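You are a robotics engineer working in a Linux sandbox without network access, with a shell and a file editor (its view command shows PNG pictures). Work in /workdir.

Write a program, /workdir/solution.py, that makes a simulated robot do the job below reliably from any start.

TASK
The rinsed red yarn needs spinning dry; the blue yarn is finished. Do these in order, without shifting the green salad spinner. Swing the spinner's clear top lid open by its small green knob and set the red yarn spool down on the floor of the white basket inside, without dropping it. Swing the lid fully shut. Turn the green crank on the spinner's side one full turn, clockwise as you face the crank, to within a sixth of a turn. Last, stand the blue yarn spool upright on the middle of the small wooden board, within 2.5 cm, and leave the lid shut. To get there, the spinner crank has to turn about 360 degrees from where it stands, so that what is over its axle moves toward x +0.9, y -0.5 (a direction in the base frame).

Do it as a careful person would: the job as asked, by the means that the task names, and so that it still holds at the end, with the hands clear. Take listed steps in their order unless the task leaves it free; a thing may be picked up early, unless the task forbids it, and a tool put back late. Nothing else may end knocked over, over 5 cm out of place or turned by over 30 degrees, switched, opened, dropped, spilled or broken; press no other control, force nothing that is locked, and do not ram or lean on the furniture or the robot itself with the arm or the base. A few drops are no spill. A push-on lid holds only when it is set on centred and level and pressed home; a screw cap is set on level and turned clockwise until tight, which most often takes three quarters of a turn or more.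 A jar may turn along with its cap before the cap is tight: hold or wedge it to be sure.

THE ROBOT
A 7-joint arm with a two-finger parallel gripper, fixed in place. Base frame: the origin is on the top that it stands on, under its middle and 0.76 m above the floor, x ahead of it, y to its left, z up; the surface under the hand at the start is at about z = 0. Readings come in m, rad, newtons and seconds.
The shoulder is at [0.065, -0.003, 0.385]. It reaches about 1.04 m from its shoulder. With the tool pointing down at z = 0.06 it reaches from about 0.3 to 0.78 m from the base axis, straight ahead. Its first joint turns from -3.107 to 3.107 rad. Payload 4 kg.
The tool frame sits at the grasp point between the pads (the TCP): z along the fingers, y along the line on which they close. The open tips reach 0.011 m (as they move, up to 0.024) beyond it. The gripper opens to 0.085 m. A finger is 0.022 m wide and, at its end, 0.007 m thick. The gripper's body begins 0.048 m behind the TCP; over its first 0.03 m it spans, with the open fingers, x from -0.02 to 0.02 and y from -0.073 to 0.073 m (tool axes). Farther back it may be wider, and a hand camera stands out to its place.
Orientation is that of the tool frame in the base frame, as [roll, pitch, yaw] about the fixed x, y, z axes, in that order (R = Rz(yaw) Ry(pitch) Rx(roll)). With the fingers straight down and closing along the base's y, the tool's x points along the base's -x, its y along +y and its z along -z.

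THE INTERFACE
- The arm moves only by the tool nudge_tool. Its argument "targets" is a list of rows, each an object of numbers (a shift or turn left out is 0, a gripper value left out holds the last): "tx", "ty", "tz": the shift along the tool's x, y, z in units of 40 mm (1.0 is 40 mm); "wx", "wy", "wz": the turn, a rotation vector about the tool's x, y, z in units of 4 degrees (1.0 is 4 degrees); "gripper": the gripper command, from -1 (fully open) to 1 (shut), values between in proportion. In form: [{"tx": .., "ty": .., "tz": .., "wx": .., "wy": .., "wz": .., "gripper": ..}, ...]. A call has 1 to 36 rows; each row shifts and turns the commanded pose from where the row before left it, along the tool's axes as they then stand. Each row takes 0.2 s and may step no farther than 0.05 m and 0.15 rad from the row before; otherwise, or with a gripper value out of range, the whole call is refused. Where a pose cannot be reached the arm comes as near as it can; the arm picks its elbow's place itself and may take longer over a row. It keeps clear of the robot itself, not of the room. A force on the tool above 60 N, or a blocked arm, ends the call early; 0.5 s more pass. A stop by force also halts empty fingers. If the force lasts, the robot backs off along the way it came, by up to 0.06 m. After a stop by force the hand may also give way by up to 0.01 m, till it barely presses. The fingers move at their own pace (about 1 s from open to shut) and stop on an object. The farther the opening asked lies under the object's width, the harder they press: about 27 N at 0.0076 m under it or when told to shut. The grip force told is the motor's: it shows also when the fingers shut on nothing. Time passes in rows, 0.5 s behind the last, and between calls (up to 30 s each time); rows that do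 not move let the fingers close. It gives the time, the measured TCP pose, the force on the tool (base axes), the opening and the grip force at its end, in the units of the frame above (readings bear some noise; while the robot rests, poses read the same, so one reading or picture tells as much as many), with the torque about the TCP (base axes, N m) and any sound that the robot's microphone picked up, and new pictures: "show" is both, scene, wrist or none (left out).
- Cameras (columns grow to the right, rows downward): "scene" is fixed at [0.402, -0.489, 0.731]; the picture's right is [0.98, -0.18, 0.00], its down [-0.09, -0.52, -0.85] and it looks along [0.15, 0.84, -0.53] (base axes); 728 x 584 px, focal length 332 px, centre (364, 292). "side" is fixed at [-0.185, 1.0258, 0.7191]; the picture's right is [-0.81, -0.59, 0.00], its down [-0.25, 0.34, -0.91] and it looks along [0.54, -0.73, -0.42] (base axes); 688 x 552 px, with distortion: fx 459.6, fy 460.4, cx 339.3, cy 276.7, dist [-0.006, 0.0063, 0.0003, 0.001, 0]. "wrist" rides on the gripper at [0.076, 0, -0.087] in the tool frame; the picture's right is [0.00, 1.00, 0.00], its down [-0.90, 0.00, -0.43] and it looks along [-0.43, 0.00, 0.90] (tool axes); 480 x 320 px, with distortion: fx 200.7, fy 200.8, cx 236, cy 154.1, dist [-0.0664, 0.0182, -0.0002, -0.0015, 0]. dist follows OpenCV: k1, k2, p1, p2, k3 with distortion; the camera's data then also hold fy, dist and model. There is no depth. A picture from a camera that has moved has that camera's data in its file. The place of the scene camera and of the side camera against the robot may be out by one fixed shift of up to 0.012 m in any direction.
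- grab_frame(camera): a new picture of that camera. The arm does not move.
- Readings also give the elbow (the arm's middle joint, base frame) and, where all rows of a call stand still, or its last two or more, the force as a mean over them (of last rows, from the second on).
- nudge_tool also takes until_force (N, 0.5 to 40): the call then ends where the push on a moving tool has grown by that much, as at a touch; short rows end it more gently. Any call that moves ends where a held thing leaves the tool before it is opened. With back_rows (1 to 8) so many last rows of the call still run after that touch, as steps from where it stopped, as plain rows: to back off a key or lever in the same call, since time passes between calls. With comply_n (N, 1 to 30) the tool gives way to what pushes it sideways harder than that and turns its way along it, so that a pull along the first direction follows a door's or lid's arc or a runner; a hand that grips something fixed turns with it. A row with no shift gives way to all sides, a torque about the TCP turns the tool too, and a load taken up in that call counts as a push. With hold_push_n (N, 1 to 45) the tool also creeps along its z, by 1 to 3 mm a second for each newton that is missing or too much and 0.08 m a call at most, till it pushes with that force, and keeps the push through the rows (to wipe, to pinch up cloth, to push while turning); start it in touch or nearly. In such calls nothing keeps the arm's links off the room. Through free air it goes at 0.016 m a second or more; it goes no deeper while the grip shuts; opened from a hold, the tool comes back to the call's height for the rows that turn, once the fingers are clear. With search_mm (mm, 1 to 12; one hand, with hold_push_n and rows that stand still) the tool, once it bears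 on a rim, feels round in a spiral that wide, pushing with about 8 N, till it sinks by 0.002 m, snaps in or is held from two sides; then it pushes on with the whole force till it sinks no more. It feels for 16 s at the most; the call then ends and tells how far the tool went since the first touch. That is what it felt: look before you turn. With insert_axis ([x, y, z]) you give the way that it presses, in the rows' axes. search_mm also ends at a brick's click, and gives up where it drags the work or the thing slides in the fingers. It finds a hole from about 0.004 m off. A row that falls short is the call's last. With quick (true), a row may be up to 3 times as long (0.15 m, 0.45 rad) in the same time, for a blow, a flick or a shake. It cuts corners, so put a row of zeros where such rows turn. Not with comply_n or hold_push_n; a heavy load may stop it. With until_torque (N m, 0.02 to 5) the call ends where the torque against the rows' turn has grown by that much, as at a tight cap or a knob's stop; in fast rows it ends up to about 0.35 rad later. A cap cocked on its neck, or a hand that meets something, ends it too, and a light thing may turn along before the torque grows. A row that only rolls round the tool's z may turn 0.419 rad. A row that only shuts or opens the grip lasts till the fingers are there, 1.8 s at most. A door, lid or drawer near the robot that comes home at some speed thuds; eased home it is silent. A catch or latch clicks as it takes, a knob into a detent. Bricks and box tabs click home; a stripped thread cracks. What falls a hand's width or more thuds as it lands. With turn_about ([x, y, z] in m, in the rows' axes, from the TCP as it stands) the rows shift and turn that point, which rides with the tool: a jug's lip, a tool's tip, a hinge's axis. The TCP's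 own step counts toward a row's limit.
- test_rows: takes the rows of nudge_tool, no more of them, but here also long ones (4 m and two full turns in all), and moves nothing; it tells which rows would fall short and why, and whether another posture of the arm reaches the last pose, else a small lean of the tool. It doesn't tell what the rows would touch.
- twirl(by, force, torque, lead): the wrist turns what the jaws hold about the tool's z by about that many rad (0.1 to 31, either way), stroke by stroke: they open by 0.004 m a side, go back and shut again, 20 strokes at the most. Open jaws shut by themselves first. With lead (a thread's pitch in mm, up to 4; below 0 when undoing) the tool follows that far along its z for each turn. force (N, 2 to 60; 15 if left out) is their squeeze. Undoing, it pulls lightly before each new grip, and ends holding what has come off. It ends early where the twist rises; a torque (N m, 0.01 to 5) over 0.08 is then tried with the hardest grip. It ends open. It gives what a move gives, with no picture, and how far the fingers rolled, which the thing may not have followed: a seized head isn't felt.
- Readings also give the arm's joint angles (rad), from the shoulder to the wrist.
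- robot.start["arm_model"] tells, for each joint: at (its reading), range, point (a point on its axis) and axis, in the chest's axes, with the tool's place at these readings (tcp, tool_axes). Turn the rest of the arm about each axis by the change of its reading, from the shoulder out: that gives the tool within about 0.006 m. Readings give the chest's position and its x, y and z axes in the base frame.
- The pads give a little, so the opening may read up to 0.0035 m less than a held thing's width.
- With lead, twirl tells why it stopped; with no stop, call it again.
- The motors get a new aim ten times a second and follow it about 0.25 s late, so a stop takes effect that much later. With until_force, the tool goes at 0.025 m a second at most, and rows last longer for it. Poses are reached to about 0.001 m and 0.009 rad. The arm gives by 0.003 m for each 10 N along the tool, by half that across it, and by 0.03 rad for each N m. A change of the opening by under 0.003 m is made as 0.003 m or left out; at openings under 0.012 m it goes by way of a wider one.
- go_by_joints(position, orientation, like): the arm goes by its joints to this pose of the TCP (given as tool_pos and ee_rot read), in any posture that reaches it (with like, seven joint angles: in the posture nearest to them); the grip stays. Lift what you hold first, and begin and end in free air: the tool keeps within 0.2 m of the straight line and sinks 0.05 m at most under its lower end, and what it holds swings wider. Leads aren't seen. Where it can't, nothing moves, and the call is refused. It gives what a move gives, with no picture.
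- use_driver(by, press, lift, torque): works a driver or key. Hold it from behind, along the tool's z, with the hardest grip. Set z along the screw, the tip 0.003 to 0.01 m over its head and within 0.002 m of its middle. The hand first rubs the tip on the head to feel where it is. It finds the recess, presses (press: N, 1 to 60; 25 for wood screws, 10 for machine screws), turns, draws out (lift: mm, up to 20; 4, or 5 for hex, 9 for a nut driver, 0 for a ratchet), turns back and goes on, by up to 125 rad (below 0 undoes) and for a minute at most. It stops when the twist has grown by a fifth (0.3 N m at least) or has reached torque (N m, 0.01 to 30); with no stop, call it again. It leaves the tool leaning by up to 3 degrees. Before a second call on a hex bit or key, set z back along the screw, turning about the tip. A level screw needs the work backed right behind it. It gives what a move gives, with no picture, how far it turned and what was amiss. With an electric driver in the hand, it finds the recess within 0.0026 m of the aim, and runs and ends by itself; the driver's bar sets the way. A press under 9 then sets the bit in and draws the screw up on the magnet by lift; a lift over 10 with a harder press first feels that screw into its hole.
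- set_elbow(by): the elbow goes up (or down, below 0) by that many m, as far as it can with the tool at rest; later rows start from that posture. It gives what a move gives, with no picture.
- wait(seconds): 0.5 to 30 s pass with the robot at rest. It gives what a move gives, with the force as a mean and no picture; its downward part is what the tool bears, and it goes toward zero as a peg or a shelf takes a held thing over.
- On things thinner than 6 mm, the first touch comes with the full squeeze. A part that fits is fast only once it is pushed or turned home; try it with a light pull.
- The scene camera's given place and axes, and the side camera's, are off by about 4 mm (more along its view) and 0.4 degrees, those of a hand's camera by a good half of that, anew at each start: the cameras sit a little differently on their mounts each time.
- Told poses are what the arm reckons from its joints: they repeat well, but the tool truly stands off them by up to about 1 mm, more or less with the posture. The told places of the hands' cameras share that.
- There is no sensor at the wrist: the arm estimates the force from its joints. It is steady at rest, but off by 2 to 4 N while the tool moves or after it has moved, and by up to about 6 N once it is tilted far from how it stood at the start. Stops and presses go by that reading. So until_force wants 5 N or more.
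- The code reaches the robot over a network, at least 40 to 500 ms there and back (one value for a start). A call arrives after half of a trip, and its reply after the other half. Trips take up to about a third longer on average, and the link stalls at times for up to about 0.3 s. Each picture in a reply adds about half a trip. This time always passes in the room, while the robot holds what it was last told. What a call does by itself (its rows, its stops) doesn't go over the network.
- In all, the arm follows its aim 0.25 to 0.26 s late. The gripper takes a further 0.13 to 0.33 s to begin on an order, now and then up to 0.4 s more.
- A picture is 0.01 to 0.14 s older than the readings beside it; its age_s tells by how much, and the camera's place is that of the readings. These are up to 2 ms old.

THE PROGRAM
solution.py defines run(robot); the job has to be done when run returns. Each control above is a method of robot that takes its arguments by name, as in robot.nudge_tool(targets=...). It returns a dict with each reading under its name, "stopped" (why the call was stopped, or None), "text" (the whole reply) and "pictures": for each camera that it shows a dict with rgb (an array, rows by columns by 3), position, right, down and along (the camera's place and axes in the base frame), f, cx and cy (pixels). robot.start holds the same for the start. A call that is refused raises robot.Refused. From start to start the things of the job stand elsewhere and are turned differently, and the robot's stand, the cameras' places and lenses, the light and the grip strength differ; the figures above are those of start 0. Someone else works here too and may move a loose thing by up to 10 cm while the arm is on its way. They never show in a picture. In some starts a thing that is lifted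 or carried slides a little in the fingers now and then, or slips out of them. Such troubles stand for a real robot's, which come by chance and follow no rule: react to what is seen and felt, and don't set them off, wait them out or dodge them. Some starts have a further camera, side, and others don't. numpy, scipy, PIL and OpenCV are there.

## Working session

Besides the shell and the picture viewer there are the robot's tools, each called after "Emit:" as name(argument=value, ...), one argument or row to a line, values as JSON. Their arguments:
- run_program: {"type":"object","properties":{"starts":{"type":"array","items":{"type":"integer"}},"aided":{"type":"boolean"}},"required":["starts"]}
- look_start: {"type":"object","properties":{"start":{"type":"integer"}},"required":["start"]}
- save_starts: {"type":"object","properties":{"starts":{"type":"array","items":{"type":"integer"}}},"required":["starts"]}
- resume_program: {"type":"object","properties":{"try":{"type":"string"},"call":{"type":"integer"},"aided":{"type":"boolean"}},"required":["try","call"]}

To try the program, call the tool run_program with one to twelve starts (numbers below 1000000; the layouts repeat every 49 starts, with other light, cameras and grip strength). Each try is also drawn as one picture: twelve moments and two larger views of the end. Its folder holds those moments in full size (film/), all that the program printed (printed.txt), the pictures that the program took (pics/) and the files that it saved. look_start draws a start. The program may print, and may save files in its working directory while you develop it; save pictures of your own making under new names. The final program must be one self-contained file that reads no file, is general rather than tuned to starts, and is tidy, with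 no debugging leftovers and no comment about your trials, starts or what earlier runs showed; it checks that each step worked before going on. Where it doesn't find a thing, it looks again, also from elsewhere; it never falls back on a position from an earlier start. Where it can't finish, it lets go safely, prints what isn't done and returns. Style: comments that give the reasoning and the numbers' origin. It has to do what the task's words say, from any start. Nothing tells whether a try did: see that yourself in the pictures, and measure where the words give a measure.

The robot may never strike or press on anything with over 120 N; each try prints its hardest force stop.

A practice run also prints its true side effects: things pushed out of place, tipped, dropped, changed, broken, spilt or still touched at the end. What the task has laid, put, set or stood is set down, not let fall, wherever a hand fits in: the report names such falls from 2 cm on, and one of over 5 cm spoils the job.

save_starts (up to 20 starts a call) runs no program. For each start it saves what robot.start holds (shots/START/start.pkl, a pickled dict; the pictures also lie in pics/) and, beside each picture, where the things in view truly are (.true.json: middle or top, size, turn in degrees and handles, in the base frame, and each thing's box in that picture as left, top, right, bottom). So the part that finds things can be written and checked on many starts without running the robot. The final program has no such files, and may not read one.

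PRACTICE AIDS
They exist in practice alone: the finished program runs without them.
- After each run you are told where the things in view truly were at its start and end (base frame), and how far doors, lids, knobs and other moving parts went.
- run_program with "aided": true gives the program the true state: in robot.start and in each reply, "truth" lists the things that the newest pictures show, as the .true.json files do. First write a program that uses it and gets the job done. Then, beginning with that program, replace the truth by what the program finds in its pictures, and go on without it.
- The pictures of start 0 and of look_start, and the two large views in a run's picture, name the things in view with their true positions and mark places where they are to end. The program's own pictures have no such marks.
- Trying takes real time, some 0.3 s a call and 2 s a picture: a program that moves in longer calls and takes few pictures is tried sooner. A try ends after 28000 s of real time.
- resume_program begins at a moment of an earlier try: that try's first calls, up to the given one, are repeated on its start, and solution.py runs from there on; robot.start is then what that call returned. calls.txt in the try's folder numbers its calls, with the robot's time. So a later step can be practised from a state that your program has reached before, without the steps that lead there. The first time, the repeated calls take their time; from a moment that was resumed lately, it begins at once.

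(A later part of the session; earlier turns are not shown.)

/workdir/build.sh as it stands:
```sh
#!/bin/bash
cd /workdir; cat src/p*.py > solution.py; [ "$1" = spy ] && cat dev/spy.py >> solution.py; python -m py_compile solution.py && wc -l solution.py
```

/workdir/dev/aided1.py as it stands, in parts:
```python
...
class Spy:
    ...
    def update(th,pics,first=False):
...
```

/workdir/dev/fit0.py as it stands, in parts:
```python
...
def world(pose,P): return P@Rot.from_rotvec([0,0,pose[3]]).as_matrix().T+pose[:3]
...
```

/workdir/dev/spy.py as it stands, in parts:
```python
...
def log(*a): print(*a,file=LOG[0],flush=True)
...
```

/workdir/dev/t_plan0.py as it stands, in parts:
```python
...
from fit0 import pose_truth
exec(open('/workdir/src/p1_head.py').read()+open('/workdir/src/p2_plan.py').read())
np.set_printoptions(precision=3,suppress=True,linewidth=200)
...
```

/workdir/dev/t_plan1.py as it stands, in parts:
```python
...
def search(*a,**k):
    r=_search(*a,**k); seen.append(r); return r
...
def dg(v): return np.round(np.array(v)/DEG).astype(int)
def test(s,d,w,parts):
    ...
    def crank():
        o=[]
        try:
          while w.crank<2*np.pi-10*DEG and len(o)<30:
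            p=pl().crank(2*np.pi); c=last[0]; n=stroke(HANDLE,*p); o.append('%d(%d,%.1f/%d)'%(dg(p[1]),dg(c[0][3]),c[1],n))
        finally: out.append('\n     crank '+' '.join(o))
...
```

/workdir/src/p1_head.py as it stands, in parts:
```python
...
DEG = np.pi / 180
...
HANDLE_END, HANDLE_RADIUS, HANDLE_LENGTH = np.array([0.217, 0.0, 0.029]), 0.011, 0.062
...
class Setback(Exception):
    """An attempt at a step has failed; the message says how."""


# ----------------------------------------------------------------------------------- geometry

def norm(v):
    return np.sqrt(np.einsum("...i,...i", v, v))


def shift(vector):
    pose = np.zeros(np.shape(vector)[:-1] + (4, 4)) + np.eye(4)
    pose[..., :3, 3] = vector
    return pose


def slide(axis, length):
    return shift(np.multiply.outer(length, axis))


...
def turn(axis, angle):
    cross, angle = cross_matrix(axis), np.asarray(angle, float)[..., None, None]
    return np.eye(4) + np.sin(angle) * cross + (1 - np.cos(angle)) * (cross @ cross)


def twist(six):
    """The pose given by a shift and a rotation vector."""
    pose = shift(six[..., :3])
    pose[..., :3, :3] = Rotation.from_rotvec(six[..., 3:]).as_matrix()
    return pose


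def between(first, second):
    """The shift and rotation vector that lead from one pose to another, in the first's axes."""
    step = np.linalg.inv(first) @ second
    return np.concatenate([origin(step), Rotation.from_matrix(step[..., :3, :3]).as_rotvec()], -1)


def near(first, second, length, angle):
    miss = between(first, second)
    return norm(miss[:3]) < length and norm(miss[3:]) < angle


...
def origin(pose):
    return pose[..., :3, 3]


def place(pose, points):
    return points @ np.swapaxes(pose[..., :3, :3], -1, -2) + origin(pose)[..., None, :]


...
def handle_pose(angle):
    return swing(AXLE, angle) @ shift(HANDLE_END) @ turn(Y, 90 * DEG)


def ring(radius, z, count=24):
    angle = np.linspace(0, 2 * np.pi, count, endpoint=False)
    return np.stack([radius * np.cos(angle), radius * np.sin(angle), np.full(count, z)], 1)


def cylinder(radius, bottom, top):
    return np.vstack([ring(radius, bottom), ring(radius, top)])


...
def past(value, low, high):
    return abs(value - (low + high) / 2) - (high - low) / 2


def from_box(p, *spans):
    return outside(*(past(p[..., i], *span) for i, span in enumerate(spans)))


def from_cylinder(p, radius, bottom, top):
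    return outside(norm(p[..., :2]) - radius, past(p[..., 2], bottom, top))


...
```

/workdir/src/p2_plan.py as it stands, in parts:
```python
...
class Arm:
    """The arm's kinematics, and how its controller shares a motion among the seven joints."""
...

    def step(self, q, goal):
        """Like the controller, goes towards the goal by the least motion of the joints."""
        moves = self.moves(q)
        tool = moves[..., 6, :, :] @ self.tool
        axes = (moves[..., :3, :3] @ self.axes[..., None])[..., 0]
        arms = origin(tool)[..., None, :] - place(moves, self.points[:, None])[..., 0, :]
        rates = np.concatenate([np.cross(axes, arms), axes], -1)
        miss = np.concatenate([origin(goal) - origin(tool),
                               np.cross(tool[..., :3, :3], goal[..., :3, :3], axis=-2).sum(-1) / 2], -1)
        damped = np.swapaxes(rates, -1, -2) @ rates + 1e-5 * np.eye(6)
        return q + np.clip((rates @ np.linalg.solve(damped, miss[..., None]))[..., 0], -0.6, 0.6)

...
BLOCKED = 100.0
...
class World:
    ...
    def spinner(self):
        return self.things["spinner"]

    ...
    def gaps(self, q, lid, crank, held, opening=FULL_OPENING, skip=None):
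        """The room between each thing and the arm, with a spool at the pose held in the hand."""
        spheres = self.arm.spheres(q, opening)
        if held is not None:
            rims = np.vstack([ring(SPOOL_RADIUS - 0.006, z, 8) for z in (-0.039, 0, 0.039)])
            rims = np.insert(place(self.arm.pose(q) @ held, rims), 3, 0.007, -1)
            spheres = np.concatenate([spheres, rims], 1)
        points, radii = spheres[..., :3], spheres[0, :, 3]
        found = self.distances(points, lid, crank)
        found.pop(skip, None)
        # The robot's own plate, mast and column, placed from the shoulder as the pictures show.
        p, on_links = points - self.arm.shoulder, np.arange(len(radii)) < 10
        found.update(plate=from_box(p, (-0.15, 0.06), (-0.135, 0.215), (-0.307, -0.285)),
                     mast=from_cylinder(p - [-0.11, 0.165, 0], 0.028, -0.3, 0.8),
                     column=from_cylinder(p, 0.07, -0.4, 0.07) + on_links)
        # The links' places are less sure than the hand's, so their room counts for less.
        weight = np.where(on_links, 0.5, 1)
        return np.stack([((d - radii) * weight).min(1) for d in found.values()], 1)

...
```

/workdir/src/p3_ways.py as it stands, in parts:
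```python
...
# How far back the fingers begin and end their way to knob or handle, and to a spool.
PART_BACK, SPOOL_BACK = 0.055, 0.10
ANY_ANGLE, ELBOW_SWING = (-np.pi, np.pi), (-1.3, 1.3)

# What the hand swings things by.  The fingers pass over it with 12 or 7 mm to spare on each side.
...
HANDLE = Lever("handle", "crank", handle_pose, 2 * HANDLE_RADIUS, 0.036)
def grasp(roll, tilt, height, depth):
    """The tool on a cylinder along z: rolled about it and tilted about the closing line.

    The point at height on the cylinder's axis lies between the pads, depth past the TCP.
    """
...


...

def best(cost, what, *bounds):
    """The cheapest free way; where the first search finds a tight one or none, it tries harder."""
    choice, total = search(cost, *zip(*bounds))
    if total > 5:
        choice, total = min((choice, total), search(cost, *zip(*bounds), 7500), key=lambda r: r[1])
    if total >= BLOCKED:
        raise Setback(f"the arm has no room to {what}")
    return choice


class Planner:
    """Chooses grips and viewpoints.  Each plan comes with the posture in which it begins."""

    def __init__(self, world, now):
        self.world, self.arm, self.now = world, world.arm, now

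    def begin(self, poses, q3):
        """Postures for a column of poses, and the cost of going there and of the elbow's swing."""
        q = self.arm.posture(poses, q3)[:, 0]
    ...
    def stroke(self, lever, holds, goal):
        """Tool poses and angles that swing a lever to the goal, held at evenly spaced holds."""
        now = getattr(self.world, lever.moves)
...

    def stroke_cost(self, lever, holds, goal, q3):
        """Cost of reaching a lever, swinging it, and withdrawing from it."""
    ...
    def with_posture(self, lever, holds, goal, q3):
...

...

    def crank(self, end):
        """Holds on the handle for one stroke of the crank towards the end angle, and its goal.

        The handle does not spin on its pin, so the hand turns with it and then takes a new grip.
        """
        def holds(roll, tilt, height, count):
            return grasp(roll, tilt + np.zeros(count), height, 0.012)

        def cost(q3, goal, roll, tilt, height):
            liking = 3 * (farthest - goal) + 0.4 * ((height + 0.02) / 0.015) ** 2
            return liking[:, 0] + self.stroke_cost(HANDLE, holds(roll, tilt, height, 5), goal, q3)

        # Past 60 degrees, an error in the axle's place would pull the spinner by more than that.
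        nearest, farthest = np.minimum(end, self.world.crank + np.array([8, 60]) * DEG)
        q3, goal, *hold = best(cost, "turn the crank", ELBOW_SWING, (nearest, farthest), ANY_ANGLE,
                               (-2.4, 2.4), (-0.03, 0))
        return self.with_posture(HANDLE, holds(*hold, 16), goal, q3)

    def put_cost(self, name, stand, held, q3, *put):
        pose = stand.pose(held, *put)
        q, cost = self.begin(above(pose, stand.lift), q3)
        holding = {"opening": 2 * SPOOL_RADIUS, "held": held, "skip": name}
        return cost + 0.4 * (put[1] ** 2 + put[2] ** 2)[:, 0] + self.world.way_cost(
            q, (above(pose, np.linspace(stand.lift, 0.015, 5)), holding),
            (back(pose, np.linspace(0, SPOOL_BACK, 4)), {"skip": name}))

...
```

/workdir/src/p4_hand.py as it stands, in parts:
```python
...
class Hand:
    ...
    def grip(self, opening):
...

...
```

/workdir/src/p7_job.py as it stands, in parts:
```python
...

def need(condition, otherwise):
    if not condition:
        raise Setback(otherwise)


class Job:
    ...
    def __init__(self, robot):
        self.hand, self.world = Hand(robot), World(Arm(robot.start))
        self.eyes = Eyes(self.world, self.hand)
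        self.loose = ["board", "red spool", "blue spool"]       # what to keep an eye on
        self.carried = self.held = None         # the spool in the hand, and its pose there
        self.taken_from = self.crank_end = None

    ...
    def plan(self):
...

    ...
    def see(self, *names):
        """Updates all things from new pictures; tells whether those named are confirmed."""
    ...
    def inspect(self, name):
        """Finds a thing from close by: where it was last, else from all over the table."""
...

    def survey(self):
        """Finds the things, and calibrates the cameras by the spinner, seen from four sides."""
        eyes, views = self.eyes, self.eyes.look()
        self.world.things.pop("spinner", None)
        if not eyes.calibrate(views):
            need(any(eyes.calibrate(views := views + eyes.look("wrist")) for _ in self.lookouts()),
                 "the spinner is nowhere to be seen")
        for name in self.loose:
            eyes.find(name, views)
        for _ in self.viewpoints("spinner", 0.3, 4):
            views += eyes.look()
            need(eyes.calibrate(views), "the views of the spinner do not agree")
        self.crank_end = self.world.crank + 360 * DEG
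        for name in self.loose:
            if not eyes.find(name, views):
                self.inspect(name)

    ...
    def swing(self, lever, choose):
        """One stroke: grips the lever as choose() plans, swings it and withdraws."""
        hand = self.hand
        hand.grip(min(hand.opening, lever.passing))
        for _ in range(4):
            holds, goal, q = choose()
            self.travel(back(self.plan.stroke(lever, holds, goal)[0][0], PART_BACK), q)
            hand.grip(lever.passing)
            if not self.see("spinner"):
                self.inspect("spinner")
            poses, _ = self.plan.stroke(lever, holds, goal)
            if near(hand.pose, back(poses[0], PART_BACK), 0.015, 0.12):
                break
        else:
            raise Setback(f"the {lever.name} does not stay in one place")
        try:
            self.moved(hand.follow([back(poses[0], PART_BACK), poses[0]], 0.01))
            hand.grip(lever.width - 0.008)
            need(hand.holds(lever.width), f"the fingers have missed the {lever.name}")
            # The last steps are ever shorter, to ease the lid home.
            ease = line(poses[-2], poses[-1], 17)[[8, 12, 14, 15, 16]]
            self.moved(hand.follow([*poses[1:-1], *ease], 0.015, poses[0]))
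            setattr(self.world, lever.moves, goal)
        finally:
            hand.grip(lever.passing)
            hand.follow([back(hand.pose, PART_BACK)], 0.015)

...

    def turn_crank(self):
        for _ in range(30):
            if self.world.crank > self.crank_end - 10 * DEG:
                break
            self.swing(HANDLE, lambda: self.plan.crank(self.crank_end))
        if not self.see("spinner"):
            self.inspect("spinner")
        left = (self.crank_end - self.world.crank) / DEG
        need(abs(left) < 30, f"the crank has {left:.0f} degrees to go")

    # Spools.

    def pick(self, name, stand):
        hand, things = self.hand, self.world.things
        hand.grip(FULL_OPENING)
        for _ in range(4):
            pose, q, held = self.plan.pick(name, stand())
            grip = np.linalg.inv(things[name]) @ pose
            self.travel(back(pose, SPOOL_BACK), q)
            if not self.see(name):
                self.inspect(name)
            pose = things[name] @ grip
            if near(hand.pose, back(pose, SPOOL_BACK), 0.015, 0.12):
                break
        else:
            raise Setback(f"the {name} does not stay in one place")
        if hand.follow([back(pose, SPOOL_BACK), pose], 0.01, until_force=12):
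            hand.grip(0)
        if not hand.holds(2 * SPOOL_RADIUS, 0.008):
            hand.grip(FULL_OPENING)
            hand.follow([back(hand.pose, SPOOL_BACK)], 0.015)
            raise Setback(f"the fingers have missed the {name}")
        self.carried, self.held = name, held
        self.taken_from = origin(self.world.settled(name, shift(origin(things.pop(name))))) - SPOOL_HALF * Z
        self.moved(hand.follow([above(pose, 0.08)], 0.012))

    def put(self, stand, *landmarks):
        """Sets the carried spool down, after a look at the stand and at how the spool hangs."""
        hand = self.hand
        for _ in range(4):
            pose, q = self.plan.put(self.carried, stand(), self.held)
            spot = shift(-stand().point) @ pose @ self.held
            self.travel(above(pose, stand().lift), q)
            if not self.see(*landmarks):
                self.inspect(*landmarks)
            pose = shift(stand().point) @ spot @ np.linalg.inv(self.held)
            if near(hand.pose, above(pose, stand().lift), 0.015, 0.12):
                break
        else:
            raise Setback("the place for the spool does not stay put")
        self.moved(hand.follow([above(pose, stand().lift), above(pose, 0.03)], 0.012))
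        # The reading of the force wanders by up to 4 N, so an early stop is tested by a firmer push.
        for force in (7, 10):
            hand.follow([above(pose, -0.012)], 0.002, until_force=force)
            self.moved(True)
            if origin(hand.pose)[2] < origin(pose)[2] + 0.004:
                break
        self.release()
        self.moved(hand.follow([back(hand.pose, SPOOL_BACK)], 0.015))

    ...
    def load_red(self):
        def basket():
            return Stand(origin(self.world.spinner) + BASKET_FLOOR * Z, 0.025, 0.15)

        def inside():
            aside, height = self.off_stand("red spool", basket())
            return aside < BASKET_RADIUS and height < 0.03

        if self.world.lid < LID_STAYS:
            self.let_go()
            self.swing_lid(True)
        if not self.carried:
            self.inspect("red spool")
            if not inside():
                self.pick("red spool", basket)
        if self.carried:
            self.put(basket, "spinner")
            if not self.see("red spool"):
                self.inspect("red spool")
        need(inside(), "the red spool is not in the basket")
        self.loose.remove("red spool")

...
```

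View /workdir/runs/015_start32/pics/000_side.png

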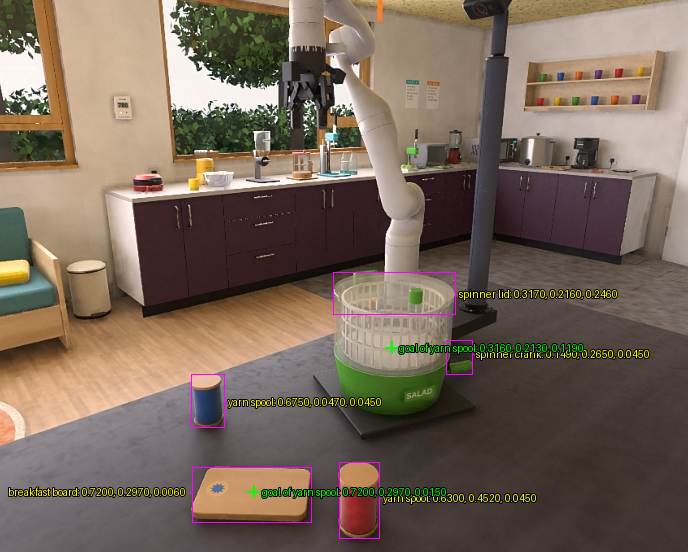

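View /workdir/runs/015_start32/pics/000_scene.png

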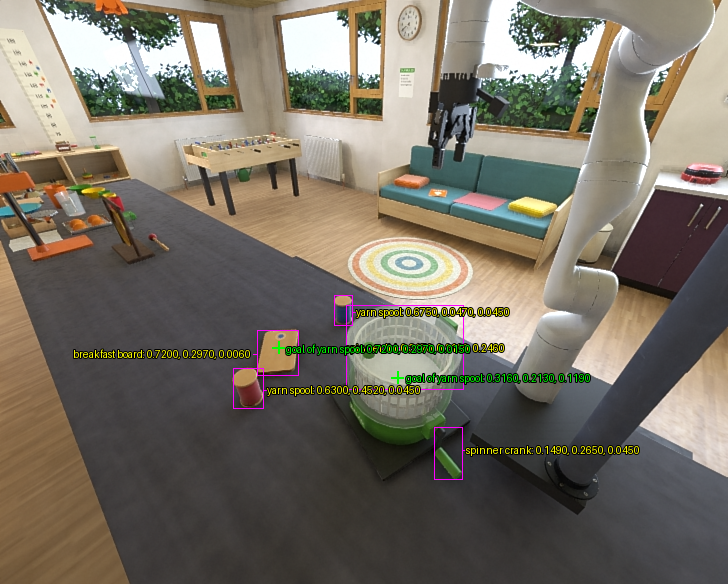

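```bash
cd /workdir && python - <<'E'
p='src/p2_plan.py'; s=open(p).read()
old=s[s.index("        # The robot's own plate, mast"):s.index("        # The links' places are less sure")]
new='''        on_links = np.arange(len(radii)) < len(Arm.UPPER) + len(Arm.FORE)
        found.update(self.arm.from_mount(points))
        found["column"] += on_links
'''
s=s.replace(old,new)
s=s.replace('''    def step(self, q, goal):''','''    def from_mount(self, points):
        """Distances from the robot's fixed parts, placed from the shoulder as the pictures show."""
        p = points - self.shoulder
        return {"plate": from_box(p, (-0.15, 0.06), (-0.135, 0.215), (-0.307, -0.285)),
                "mast": from_cylinder(p - [-0.11, 0.165, 0], 0.028, -0.3, 0.8),
                "column": from_cylinder(p, 0.07, -0.4, 0.07)}

    def step(self, q, goal):''')
open(p,'w').write(s)
p='src/p3_ways.py'; s=open(p).read()
s=s.replace("PART_BACK, SPOOL_BACK = 0.055, 0.10","PART_BACK, SPOOL_BACK = 0.04, 0.10").replace("(-np.pi, np.pi), (-1.3, 1.3)\n","(-np.pi, np.pi), (-1.5, 1.5)\n")
old=s[s.index("def best("):s.index("class Planner")]
new='''def best(cost, what, *bounds):
    """The cheapest free way; where a search finds only a tight one or none, it tries harder."""
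    found = []
    for count, enough in ((1500, 4), (7500, 8), (40000, BLOCKED)):
        found.append(search(cost, *zip(*bounds), count))
        choice, total = min(found, key=lambda result: result[1])
        if total < enough:
            return choice
    raise Setback(f"the arm has no room to {what}")


'''
s=s.replace(old,new)
old=s[s.index("    def crank(self, end)"):s.index("    def put_cost")]
new='''    def dodge(self, end):
        """How far the spinner must turn on the spot to let the handle past the robot's plate.

        Nearly always that is nothing.  Else it leaves 0.01 for the fingers, by 3 degrees a stroke.
        """
        yaws = np.array(sorted(range(-12, 13), key=abs)) * DEG
        handles = handle_pose(np.linspace(self.world.crank, end, 60))
        path = place(handles, cylinder(HANDLE_RADIUS, -HANDLE_LENGTH, 0)).reshape(-1, 3)
        room = self.arm.from_mount(place(self.world.spinner @ turn(Z, yaws), path))["plate"].min(1)
        return np.clip(yaws[(room > 0.01).argmax()], -3 * DEG, 3 * DEG) * (room[0] < 0.005)

    def crank(self, end):
        """Holds on the handle for one stroke of the crank towards the end angle, and its goal.

        The handle does not spin on its pin, so the hand turns with it and then takes a new grip.
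        """
        def holds(goal, roll, tilt, height, count):
            along = np.linspace(0, 1, count)
            handle = handle_pose(now + (goal - now) * along)
            return (np.linalg.inv(handle) @ turn(Z, yaw * along) @ handle
                    @ grasp(roll, tilt, height, 0.015))

        def cost(q3, goal, roll, tilt, height):
            liking = 3 * (farthest - goal) + 0.4 * ((height + 0.02) / 0.015) ** 2
            way = holds(goal, roll, tilt, height, 5)
            return liking[:, 0] + self.stroke_cost(HANDLE, way, goal, q3)

        # Strokes of up to 60 degrees let the pictures catch an error before it drags the spinner.
        now, yaw = self.world.crank, self.dodge(end)
        nearest, farthest = np.minimum(end, now + np.array([8, 60]) * DEG)
        q3, goal, *hold = best(cost, "turn the crank", ELBOW_SWING, (nearest, farthest), ANY_ANGLE,
                               (-2.4, 2.4), (-0.03, 0))
        return self.with_posture(HANDLE, holds(goal, *hold, 16), goal, q3)

'''
s=s.replace(old,new); open(p,'w').write(s)
p='dev/t_plan1.py'; s=open(p).read()
s=s.replace("p=pl().crank(2*np.pi); c=last[0]; n=stroke(HANDLE,*p); o.append('%d(%d,%.1f/%d)'%(dg(p[1]),dg(c[0][3]),c[1],n))","y=pl().dodge(2*np.pi); p=pl().crank(2*np.pi); c=last[0]; n=stroke(HANDLE,*p); w.things['spinner']=w.spinner@turn(Z,y); o.append('%d(%d,%.1f/%d)%s'%(dg(p[1]),dg(c[0][3]),c[1],n,'y%d'%dg(y) if y else ''))")
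open(p,'w').write(s)
E
cd dev; (python t_plan1.py c 6 > /tmp/a.txt 2>&1 & python t_plan1.py c 10 23 32 > /tmp/b.txt 2>&1; wait); cat /tmp/a.txt /tmp/b.txt
```

```text
6 37s 
     crank 22(107,5.3/4) 54(107,3.0/2) 97(111,1.8/2) 134(111,1.9/2) 162(108,2.1/2) 185(106,2.8/2) 203(106,3.7/1) 224(105,4.3/1) 240(104,5.2/1) 250(103,6.5/2) 263(137,7.6/4) 277(137,6.9/2) 285(136,7.1/1) 293(135,7.6/1) 301(134,8.9/1) 323(101,9.7/4) 341(104,5.0/1) 354(105,3.6/1)
10 6s 
     crank 57(96,2.9/3) 105(105,1.3/3) 150(106,1.7/3) 175(101,2.4/3) 199(98,2.9/2) 256(95,2.7/2) 303(96,3.5/3) 324(95,4.3/3) 343(97,3.4/3) 360(95,2.0/2)
23 4s 
     crank 49(83,2.5/3) 109(63,0.6/3) 168(50,0.9/2) 221(57,1.2/2) 250(62,2.2/2) 270(75,3.2/2) 317(81,3.0/2) 357(80,1.8/3)
32 4s 
     crank 60(50,1.4/2)y-3 118(60,0.6/2)y-3 169(-73,1.2/3) 210(77,1.5/2) 248(75,1.7/2) 303(77,2.3/2) 360(64,1.0/2)
```

```bash
cd /workdir && python - <<'E'
p='src/p3_ways.py'; s=open(p).read()
old=s[s.index("    def dodge(self"):s.index("    def put_cost")]
new='''    def steadying(self, home, end):
        """The small motion of the spinner (as from between) that the next stroke should allow.

        It takes back what the spinner has crept from its home.  Only where the robot's own plate
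        is in the way of the handle does the spinner yield, as little as will do, until it is past.
        """
        handle = np.vstack([ring(HANDLE_RADIUS, z, 8) for z in np.linspace(-HANDLE_LENGTH, 0, 6)])
        path = place(handle_pose(np.linspace(self.world.crank, end, 40)), handle).reshape(-1, 3)

        def moved(x, y, yaw):
            return home @ slide(X, x) @ slide(Y, y) @ turn(Z, yaw)

        def lack(pose):
            return np.maximum(0, 0.004 - self.arm.from_mount(place(pose, path))["plate"].min(-1))

        def cost(x, y, yaw):
            return norm(np.hstack([x, y, 0.06 * yaw])) + 10 * lack(moved(x, y, yaw)[:, 0])

        bounds = np.array([0.025, 0.025, 0.2])
        aim = moved(*search(cost, -bounds, bounds, 600)[0]) if lack(home) else home
        motion = between(self.world.spinner, aim)
        # Under 0.003 at the handle is the pictures' noise; over 0.012 is too much for one stroke.
        travel = norm(origin(twist(motion) @ shift(HANDLE_END)) - HANDLE_END)
        return motion * (travel > 0.003) * 0.012 / max(travel, 0.012)

    def crank(self, home, end):
        """Holds on the handle for one stroke of the crank towards the end angle, and its goal.

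        The handle does not spin on its pin, so the hand turns with it and then takes a new grip.
        """
        def holds(goal, roll, tilt, height, count):
            along = np.linspace(0, 1, count)
            handle = handle_pose(now + (goal - now) * along)
            return (np.linalg.inv(handle) @ twist(along[:, None] * motion) @ handle
                    @ grasp(roll, tilt, height, 0.015))

        def cost(q3, goal, roll, tilt, height):
            liking = 3 * (farthest - goal) + 0.4 * ((height + 0.02) / 0.015) ** 2
            way = holds(goal, roll, tilt, height, 5)
            return liking[:, 0] + self.stroke_cost(HANDLE, way, goal, q3)

        # Strokes of up to 60 degrees let the pictures catch an error before it drags the spinner.
        now, motion = self.world.crank, self.steadying(home, end)
        nearest, farthest = np.minimum(end, now + np.array([8, 60]) * DEG)
        q3, goal, *hold = best(cost, "turn the crank", ELBOW_SWING, (nearest, farthest), ANY_ANGLE,
                               (-2.4, 2.4), (-0.03, 0))
        return self.with_posture(HANDLE, holds(goal, *hold, 16), goal, q3)

'''
s=s.replace(old,new); open(p,'w').write(s)
p='dev/t_plan1.py'; s=open(p).read()
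s=s.replace("y=pl().dodge(2*np.pi); p=pl().crank(2*np.pi);","y=pl().steadying(home,2*np.pi); p=pl().crank(home,2*np.pi);").replace("w.spinner@turn(Z,y)","w.spinner@twist(y)").replace("'y%d'%dg(y) if y else ''","(y*[1e3,1e3,0,0,0,1/DEG])[[0,1,5]].round(1) if y.any() else ''").replace("        o=[]\n","        o=[]; home=w.spinner\n")
open(p,'w').write(s)
p='src/p7_job.py'; s=open(p).read()
old=s[s.index("    def turn_crank"):s.index("    # Spools.")]
new='''    def turn_crank(self):
        def choose():
            # The hand never moves the spinner this far, so someone else has given it a new place.
            if not near(self.home, self.world.spinner, 0.03, 0.25):
                self.home = self.world.spinner
            return self.plan.crank(self.home, self.crank_end)

        def left():
            return (self.crank_end - self.world.crank) / DEG

        for _ in range(30):
            if left() < 10:
                break
            try:
                self.swing(HANDLE, choose)
            except NoRoom:
                if left() > CRANK_LEEWAY:
                    raise
                break
        self.check("spinner")
        need(abs(left()) < CRANK_LEEWAY, f"the crank has {left():.0f} degrees to go")

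'''
s=s.replace(old,new)
s=s.replace("self.taken_from = self.crank_end = None","self.taken_from = self.home = self.crank_end = None")
s=s.replace("        self.crank_end = self.world.crank + 360 * DEG\n","        self.home, self.crank_end = self.world.spinner, self.world.crank + 360 * DEG\n")
s=s.replace('''            if not self.see("spinner"):
                self.inspect("spinner")
''','''            self.check("spinner")
''').replace('''        if not self.see("spinner"):
            self.inspect("spinner")
''','''        self.check("spinner")
''').replace('''            if not self.see(name):
                self.inspect(name)
''','''            self.check(name)
''').replace('''            if not self.see(*landmarks):
                self.inspect(*landmarks)
''','''            self.check(*landmarks)
''').replace('''            if not self.see("red spool"):
                self.inspect("red spool")
''','''            self.check("red spool")
''')
s=s.replace('''    def survey(self):''','''    def check(self, *names):
        """Makes sure of where things are: from here if they show, else from close by."""
        if not self.see(*names):
            self.inspect(*names)

    def survey(self):''')
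s=s.replace('''def need(condition''','''# The task allows 60 degrees; the pictures give the crank's angle to within a few.
CRANK_LEEWAY = 52


def need(condition''')
open(p,'w').write(s)
p='src/p1_head.py'; s=open(p).read()
s=s.replace('''says how."""

''','''says how."""


class NoRoom(Setback):
    """No way has been found for the arm; it has not moved."""

''',1); open(p,'w').write(s)
for p in ('src/p2_plan.py','src/p3_ways.py'):
    s=open(p).read(); s=s.replace('raise Setback(','raise NoRoom('); open(p,'w').write(s)
E
cd dev; (python t_plan1.py c 23 > /tmp/a.txt 2>&1 & python t_plan1.py c 32 > /tmp/b.txt 2>&1; wait); cat /tmp/a.txt /tmp/b.txt
```

```text
23 5s 
     crank 60(67,2.0/3)[-2.3 -0.9 -2.8] 120(44,0.5/2)[-2.3 -1.  -2.8] 180(43,0.7/2)[-1.6 -0.8 -2. ] 224(54,1.4/2) 270(-57,1.7/2)[-1.5 -1.2  2.1] 326(77,1.5/3) 360(78,1.1/2)[3.5 1.9 2.6]
32 5s 
     crank 60(50,1.4/2)[ 0.3 -0.6 -3. ] 118(60,0.6/2)[ 0.3 -0.5 -3. ] 176(56,1.0/2)[-3.1 -1.2 -0.3] 225(76,1.3/3) 255(77,2.2/2) 311(75,2.0/2) 360(69,0.7/2)[1.1 1.  2.9]
```

```bash
cd /workdir && ./build.sh spy && cat > dev/sum.py <<'E'
import sys,glob,re
for d in sorted(sum([glob.glob(f'/workdir/runs/{a}_*') for a in sys.argv[1:]],[])):
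    L=open(d+'/log.txt').read().split('\n')
    sp=[l for l in L if l.startswith('   fit spinner OK')]
    cal=[l for l in sp if 'scene' in l]
    f=lambda l:re.search(r'\[.*?\] yaw \S+',l).group(0)
    F=max(max(abs(float(x)) for x in m.split(',')) for m in re.findall(r' F \[(.*?)\]','\n'.join(L)))
    print(d.split('/')[-1],f(cal[-1]),'->',f(sp[-1]),'NO:',{n:sum(l.startswith(f'   fit {n} NO') for l in L) for n in ('spinner','board','red spool','blue spool')},'maxF',F,'refused',sum('REFUSED' in l for l in L),'elb',max(re.findall(r'elb (\S+)','\n'.join(L))),'lookouts',sum('lookouts' in l for l in L),L[-2][:8])
E
```

```text
1375 solution.py
```

Emit:
run_program(
  starts=[1,2,6,10,23,31,32],
)

```text
start 1: the program ran to its end; ended at 395 s after 218 calls; force stops 0; side effects: none; picture: runs/016_start1/film.png
truly, at the start (base frame, m): spinner lid middle [0.352, 0.38, 0.246], turned to -0.0 degrees (shut 0.0, open 95.0); yarn spool middle [0.616, 0.24, 0.045], turned -138.0 degrees; spinner basket top [0.353, 0.377, 0.119], turned -161.0 degrees; spinner crank middle [0.188, 0.32, 0.045], turned to -0.0 degrees (shut 0.0, open 360.0); yarn spool middle [0.389, -0.023, 0.045], turned -66.0 degrees; breakfast board middle [0.808, -0.026, 0.006], turned 69.0 degrees
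truly, at the end (base frame, m): spinner lid middle [0.351, 0.381, 0.246], turned to -0.0 degrees (shut 0.0, open 95.0); yarn spool middle [0.35, 0.38, 0.164], turned -64.0 degrees; spinner basket top [0.352, 0.378, 0.119], turned -170.0 degrees; spinner crank middle [0.188, 0.319, 0.045], turned to 358.4 degrees (shut 0.0, open 360.0); yarn spool middle [0.81, -0.021, 0.057], turned 174.0 degrees; breakfast board middle [0.808, -0.026, 0.006], turned 69.0 degrees
truly, parts that move: spinner lid turns from 0 (shut) to 95 (open) degrees: -0 at the start, -0 to 92.2 on the way, -0 at the end; spinner crank turns from 0 (shut) to 360 (open) degrees: -0 at the start, -0 to 358.4 on the way, 358.4 at the end; spinner basket turns from 0 (shut) to 360 (open) degrees: -0 at the start, -0 to 346.4 on the way, 346.4 at the end; spinner basket turns from 0 (shut) to 360 (open) degrees: -0 at the start, -0 to 2150.6 on the way, 2150.6 at the end; spinner basket turns from 0 (shut) to 360 (open) degrees: -0 at the start, -0 to 0.4 on the way, 0.4 at the end; spinner basket turns from 0 (shut) to 360 (open) degrees: 678.1 at the start, 674.5 to 678.1 on the way, 674.5 at the end; spinner basket turns from 0 (shut) to 360 (open) degrees: 1007 at the start, 1006.9 to 1007.1 on the way, 1007.1 at the end; spinner basket turns from 0 (shut) to 360 (open) degrees: 1317.3 at the start, 1317.3 to 1624.6 on the way, 1618.7 at the end
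All done.

start 2: the program ran to its end; ended at 474 s after 224 calls; force stops 0; side effects: none; picture: runs/016_start2/film.png
truly, at the start (base frame, m): spinner lid middle [0.463, 0.33, 0.246], turned to -0.0 degrees (shut 0.0, open 95.0); yarn spool middle [0.751, 0.036, 0.045], turned 35.0 degrees; spinner basket top [0.461, 0.328, 0.119], turned 126.0 degrees; spinner crank middle [0.358, 0.469, 0.045], turned to -0.0 degrees (shut 0.0, open 360.0); yarn spool middle [0.365, -0.078, 0.045], turned 34.0 degrees; breakfast board middle [0.653, -0.274, 0.006], turned 62.0 degrees
truly, at the end (base frame, m): spinner lid middle [0.462, 0.328, 0.246], turned to -0.0 degrees (shut 0.0, open 95.0); yarn spool middle [0.46, 0.326, 0.164], turned -168.0 degrees; spinner basket top [0.459, 0.326, 0.119], turned 114.0 degrees; spinner crank middle [0.355, 0.466, 0.045], turned to 357.9 degrees (shut 0.0, open 360.0); yarn spool middle [0.65, -0.282, 0.057], turned 163.0 degrees; breakfast board middle [0.653, -0.274, 0.006], turned 62.0 degrees
truly, parts that move: spinner lid turns from 0 (shut) to 95 (open) degrees: -0 at the start, -0 to 93.2 on the way, -0 at the end; spinner crank turns from 0 (shut) to 360 (open) degrees: -0 at the start, -0.5 to 358 on the way, 357.9 at the end; spinner basket turns from 0 (shut) to 360 (open) degrees: -0 at the start, -0 to -0 on the way, 0 at the end; spinner basket turns from 0 (shut) to 360 (open) degrees: -0 at the start, -0 to 0.3 on the way, 0.3 at the end; spinner basket turns from 0 (shut) to 360 (open) degrees: 0.3 at the start, -2.7 to 0.3 on the way, -2.7 at the end; spinner basket turns from 0 (shut) to 360 (open) degrees: 349.4 at the start, 349.4 to 351.3 on the way, 351.3 at the end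; spinner basket turns from 0 (shut) to 360 (open) degrees: 351.3 at the start, 349.5 to 1799.4 on the way, 1799.4 at the end; spinner basket turns from 0 (shut) to 360 (open) degrees: 1079.5 at the start, 1078.8 to 1799.4 on the way, 1798.7 at the end
All done.

start 6: the program ran to its end; ended at 524 s after 265 calls; force stops 0; side effects: none; picture: runs/016_start6/film.png
truly, at the start (base frame, m): spinner lid middle [0.615, 0.221, 0.546], turned to -0.0 degrees (shut 0.0, open 95.0); yarn spool middle [0.659, 0.02, 0.345], turned 114.0 degrees; spinner crank middle [0.789, 0.234, 0.345], turned to -0.0 degrees (shut 0.0, open 360.0); yarn spool middle [0.374, -0.01, 0.345], turned -178.0 degrees; breakfast board middle [0.851, -0.227, 0.306], turned -9.0 degrees; spinner basket middle [0.615, 0.224, 0.446], turned to -0.0 degrees (shut 0.0, open 360.0); salad spinner middle [0.617, 0.227, 0.425], turned 3.0 degrees
truly, at the end (base frame, m): spinner lid middle [0.616, 0.222, 0.546], turned to -0.0 degrees (shut 0.0, open 95.0); yarn spool middle [0.62, 0.217, 0.464], turned 17.0 degrees; spinner basket top [0.616, 0.225, 0.419], turned -61.0 degrees; spinner crank middle [0.787, 0.284, 0.378], turned to 289.3 degrees (shut 0.0, open 360.0); yarn spool middle [0.374, -0.01, 0.345], turned -178.0 degrees; breakfast board middle [0.851, -0.227, 0.306], turned -9.0 degrees; salad spinner middle [0.618, 0.228, 0.425], turned 4.0 degrees; spinner basket middle [0.616, 0.225, 0.446], turned to 1735.6 degrees (shut 0.0, open 360.0)
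truly, parts that move: spinner lid turns from 0 (shut) to 95 (open) degrees: -0 at the start, -0 to 91.1 on the way, -0 at the end; spinner crank turns from 0 (shut) to 360 (open) degrees: -0 at the start, -0 to 289.3 on the way, 289.3 at the end; spinner basket turns from 0 (shut) to 360 (open) degrees: -0 at the start, -0 to 1684.3 on the way, 1684.2 at the end; spinner basket turns from 0 (shut) to 360 (open) degrees: -0 at the start, -0 to -0 on the way, 0 at the end; spinner basket turns from 0 (shut) to 360 (open) degrees: 0 at the start, 0 to 1642.4 on the way, 1642.4 at the end; spinner basket turns from 0 (shut) to 360 (open) degrees: 758.4 at the start, 758.2 to 758.4 on the way, 758.2 at the end; spinner basket turns from 0 (shut) to 360 (open) degrees: 933.2 at the start, 932.9 to 1576.7 on the way, 1576.7 at the end; spinner basket turns from 0 (shut) to 360 (open) degrees: 1684.2 at the start, 1684.2 to 1735.6 on the way, 1735.6 at the end
Trying to turn the crank: the arm has no room to turn the crank.
Trying to turn the crank: the arm has no room to turn the crank.
Trying to turn the crank: the arm has no room to turn the crank.
Trying to turn the crank: the arm has no room to turn the crank.
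Trying to turn the crank: the arm has no room to turn the crank.
Not done: turn the crank; stand the blue spool on the board.

start 10: the program ran to its end; ended at 446 s after 245 calls; force stops 0; side effects: none; picture: runs/016_start10/film.png
truly, at the start (base frame, m): spinner lid middle [0.61, -0.051, 0.246], turned to -0.0 degrees (shut 0.0, open 95.0); yarn spool middle [0.697, -0.315, 0.045], turned -85.0 degrees; spinner basket top [0.611, -0.048, 0.119], turned -24.0 degrees; spinner crank middle [0.771, -0.118, 0.045], turned to -0.0 degrees (shut 0.0, open 360.0); yarn spool middle [0.371, -0.372, 0.045], turned -53.0 degrees; breakfast board middle [0.591, -0.518, 0.006], turned -94.0 degrees
truly, at the end (base frame, m): spinner lid middle [0.608, -0.054, 0.246], turned to -0.0 degrees (shut 0.0, open 95.0); yarn spool middle [0.61, -0.052, 0.164], turned 160.0 degrees; spinner basket top [0.609, -0.051, 0.119], turned -53.0 degrees; spinner crank middle [0.771, -0.116, 0.045], turned to 355.0 degrees (shut 0.0, open 360.0); yarn spool middle [0.593, -0.519, 0.057], turned -149.0 degrees; breakfast board middle [0.591, -0.518, 0.006], turned -94.0 degrees
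truly, parts that move: spinner lid turns from 0 (shut) to 95 (open) degrees: -0 at the start, -0 to 91.4 on the way, -0 at the end; spinner crank turns from 0 (shut) to 360 (open) degrees: -0 at the start, -0 to 355 on the way, 355 at the end; spinner basket turns from 0 (shut) to 360 (open) degrees: -0 at the start, -0 to -0 on the way, -0 at the end; spinner basket turns from 0 (shut) to 360 (open) degrees: 0 at the start, -0.1 to 1225 on the way, 1225 at the end; spinner basket turns from 0 (shut) to 360 (open) degrees: -0.1 at the start, -0.1 to -0.1 on the way, -0.1 at the end; spinner basket turns from 0 (shut) to 360 (open) degrees: -0.1 at the start, -0.1 to 1 on the way, 1 at the end; spinner basket turns from 0 (shut) to 360 (open) degrees: 200 at the start, 200 to 200 on the way, 200 at the end; spinner basket turns from 0 (shut) to 360 (open) degrees: 200 at the start, 197 to 2129.9 on the way, 2129.9 at the end
All done.

start 23: the program ran to its end; ended at 421 s after 241 calls; force stops 0; side effects: none; picture: runs/016_start23/film.png
truly, at the start (base frame, m): spinner lid middle [0.341, 0.129, 0.246], turned to -0.0 degrees (shut 0.0, open 95.0); yarn spool middle [0.654, 0.002, 0.045], turned -1.0 degrees; spinner crank middle [0.183, 0.202, 0.045], turned to -0.0 degrees (shut 0.0, open 360.0); yarn spool middle [0.521, -0.241, 0.045], turned -129.0 degrees; breakfast board middle [0.89, -0.008, 0.006], turned -136.0 degrees; spinner basket middle [0.34, 0.126, 0.146], turned to -0.0 degrees (shut 0.0, open 360.0)
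truly, at the end (base frame, m): spinner lid middle [0.348, 0.132, 0.246], turned to -0.0 degrees (shut 0.0, open 95.0); yarn spool middle [0.348, 0.131, 0.164], turned 84.0 degrees; spinner basket top [0.347, 0.13, 0.119], turned 146.0 degrees; spinner crank middle [0.194, 0.214, 0.045], turned to 359.3 degrees (shut 0.0, open 360.0); yarn spool middle [0.885, -0.01, 0.057], turned -172.0 degrees; breakfast board middle [0.89, -0.008, 0.006], turned -136.0 degrees
truly, parts that move: spinner lid turns from 0 (shut) to 95 (open) degrees: -0 at the start, -0 to 91.8 on the way, -0 at the end; spinner crank turns from 0 (shut) to 360 (open) degrees: -0 at the start, -0 to 359.3 on the way, 359.3 at the end; spinner basket turns from 0 (shut) to 360 (open) degrees: -0 at the start, -0 to 2015.4 on the way, 2015.4 at the end; spinner basket turns from 0 (shut) to 360 (open) degrees: -0 at the start, -0 to -0 on the way, -0 at the end; spinner basket turns from 0 (shut) to 360 (open) degrees: -0 at the start, -0 to -0 on the way, -0 at the end; spinner basket turns from 0 (shut) to 360 (open) degrees: 0 at the start, 0 to 0.5 on the way, 0.5 at the end; spinner basket turns from 0 (shut) to 360 (open) degrees: 301.1 at the start, 300.1 to 301.1 on the way, 300.1 at the end; spinner basket turns from 0 (shut) to 360 (open) degrees: 635.9 at the start, 622.1 to 636.4 on the way, 622.1 at the end
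All done.

start 31: the program ran to its end; ended at 354 s after 192 calls; force stops 0; side effects: none; picture: runs/016_start31/film.png
truly, at the start (base frame, m): spinner lid middle [0.332, 0.345, 0.246], turned to -0.0 degrees (shut 0.0, open 95.0); yarn spool middle [0.151, 0.637, 0.045], turned -81.0 degrees; spinner crank middle [0.473, 0.241, 0.045], turned to -0.0 degrees (shut 0.0, open 360.0); yarn spool middle [0.445, 0.708, 0.045], turned -5.0 degrees; breakfast board middle [0.186, 0.826, 0.006], turned -6.0 degrees
truly, at the end (base frame, m): spinner lid middle [0.334, 0.348, 0.246], turned to -0.0 degrees (shut 0.0, open 95.0); yarn spool middle [0.334, 0.35, 0.164], turned -151.0 degrees; spinner crank middle [0.473, 0.242, 0.045], turned to 359.3 degrees (shut 0.0, open 360.0); yarn spool middle [0.183, 0.826, 0.057], turned 9.0 degrees; breakfast board middle [0.186, 0.826, 0.006], turned -6.0 degrees; spinner basket middle [0.335, 0.35, 0.146], turned to 2155.6 degrees (shut 0.0, open 360.0); salad spinner middle [0.339, 0.35, 0.125], turned -38.0 degrees
truly, parts that move: spinner lid turns from 0 (shut) to 95 (open) degrees: -0 at the start, -0 to 89.8 on the way, -0 at the end; spinner crank turns from 0 (shut) to 360 (open) degrees: -0 at the start, -0.1 to 359.3 on the way, 359.3 at the end; spinner basket turns from 0 (shut) to 360 (open) degrees: -0 at the start, -0.6 to 2155.6 on the way, 2155.6 at the end; spinner basket turns from 0 (shut) to 360 (open) degrees: -0 at the start, -0 to -0 on the way, -0 at the end; spinner basket turns from 0 (shut) to 360 (open) degrees: -0 at the start, -0.6 to -0 on the way, -0.6 at the end
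All done.

start 32: the program ran to its end; ended at 613 s after 314 calls; force stops 1, the hardest at 87 N; side effects: none; picture: runs/016_start32/film.png
truly, at the start (base frame, m): spinner lid middle [0.317, 0.216, 0.246], turned to -0.0 degrees (shut 0.0, open 95.0); yarn spool middle [0.63, 0.452, 0.045], turned 90.0 degrees; spinner basket top [0.316, 0.213, 0.119], turned 163.0 degrees; spinner crank middle [0.149, 0.265, 0.045], turned to -0.0 degrees (shut 0.0, open 360.0); yarn spool middle [0.675, 0.047, 0.045], turned 61.0 degrees; breakfast board middle [0.72, 0.297, 0.006], turned -132.0 degrees
truly, at the end (base frame, m): spinner lid middle [0.319, 0.218, 0.246], turned to -0.0 degrees (shut 0.0, open 95.0); yarn spool middle [0.303, 0.238, 0.164], turned 95.0 degrees; spinner crank middle [0.155, 0.277, 0.045], turned to 357.5 degrees (shut 0.0, open 360.0); yarn spool middle [0.72, 0.294, 0.057], turned 124.0 degrees; breakfast board middle [0.72, 0.297, 0.006], turned -132.0 degrees; spinner basket middle [0.318, 0.216, 0.146], turned to 2144.7 degrees (shut 0.0, open 360.0); salad spinner middle [0.315, 0.214, 0.125], turned 159.0 degrees
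truly, parts that move: spinner lid turns from 0 (shut) to 95 (open) degrees: -0 at the start, -0 to 92.3 on the way, -0 at the end; spinner crank turns from 0 (shut) to 360 (open) degrees: -0 at the start, -0 to 357.6 on the way, 357.5 at the end; spinner basket turns from 0 (shut) to 360 (open) degrees: -0 at the start, -0 to -0 on the way, -0 at the end; spinner basket turns from 0 (shut) to 360 (open) degrees: -0 at the start, -0.2 to 2145.9 on the way, 2144.7 at the end; spinner basket turns from 0 (shut) to 360 (open) degrees: -0 at the start, -0 to -0 on the way, -0 at the end; spinner basket turns from 0 (shut) to 360 (open) degrees: -0 at the start, -0.2 to -0 on the way, -0.2 at the end; spinner basket turns from 0 (shut) to 360 (open) degrees: -0.2 at the start, -0.2 to -0.2 on the way, -0.2 at the end; spinner basket turns from 0 (shut) to 360 (open) degrees: -0.2 at the start, -0.2 to -0.2 on the way, -0.2 at the end
Trying to set the red spool into the basket: the arm has no room to set the red spool down.
Trying to set the red spool into the basket: the arm stopped short (stopped in row 8: the force on the tool passed its limit at 87 N (the readings are from after the stop); the commanded pose is now the measured one).
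All done.
```

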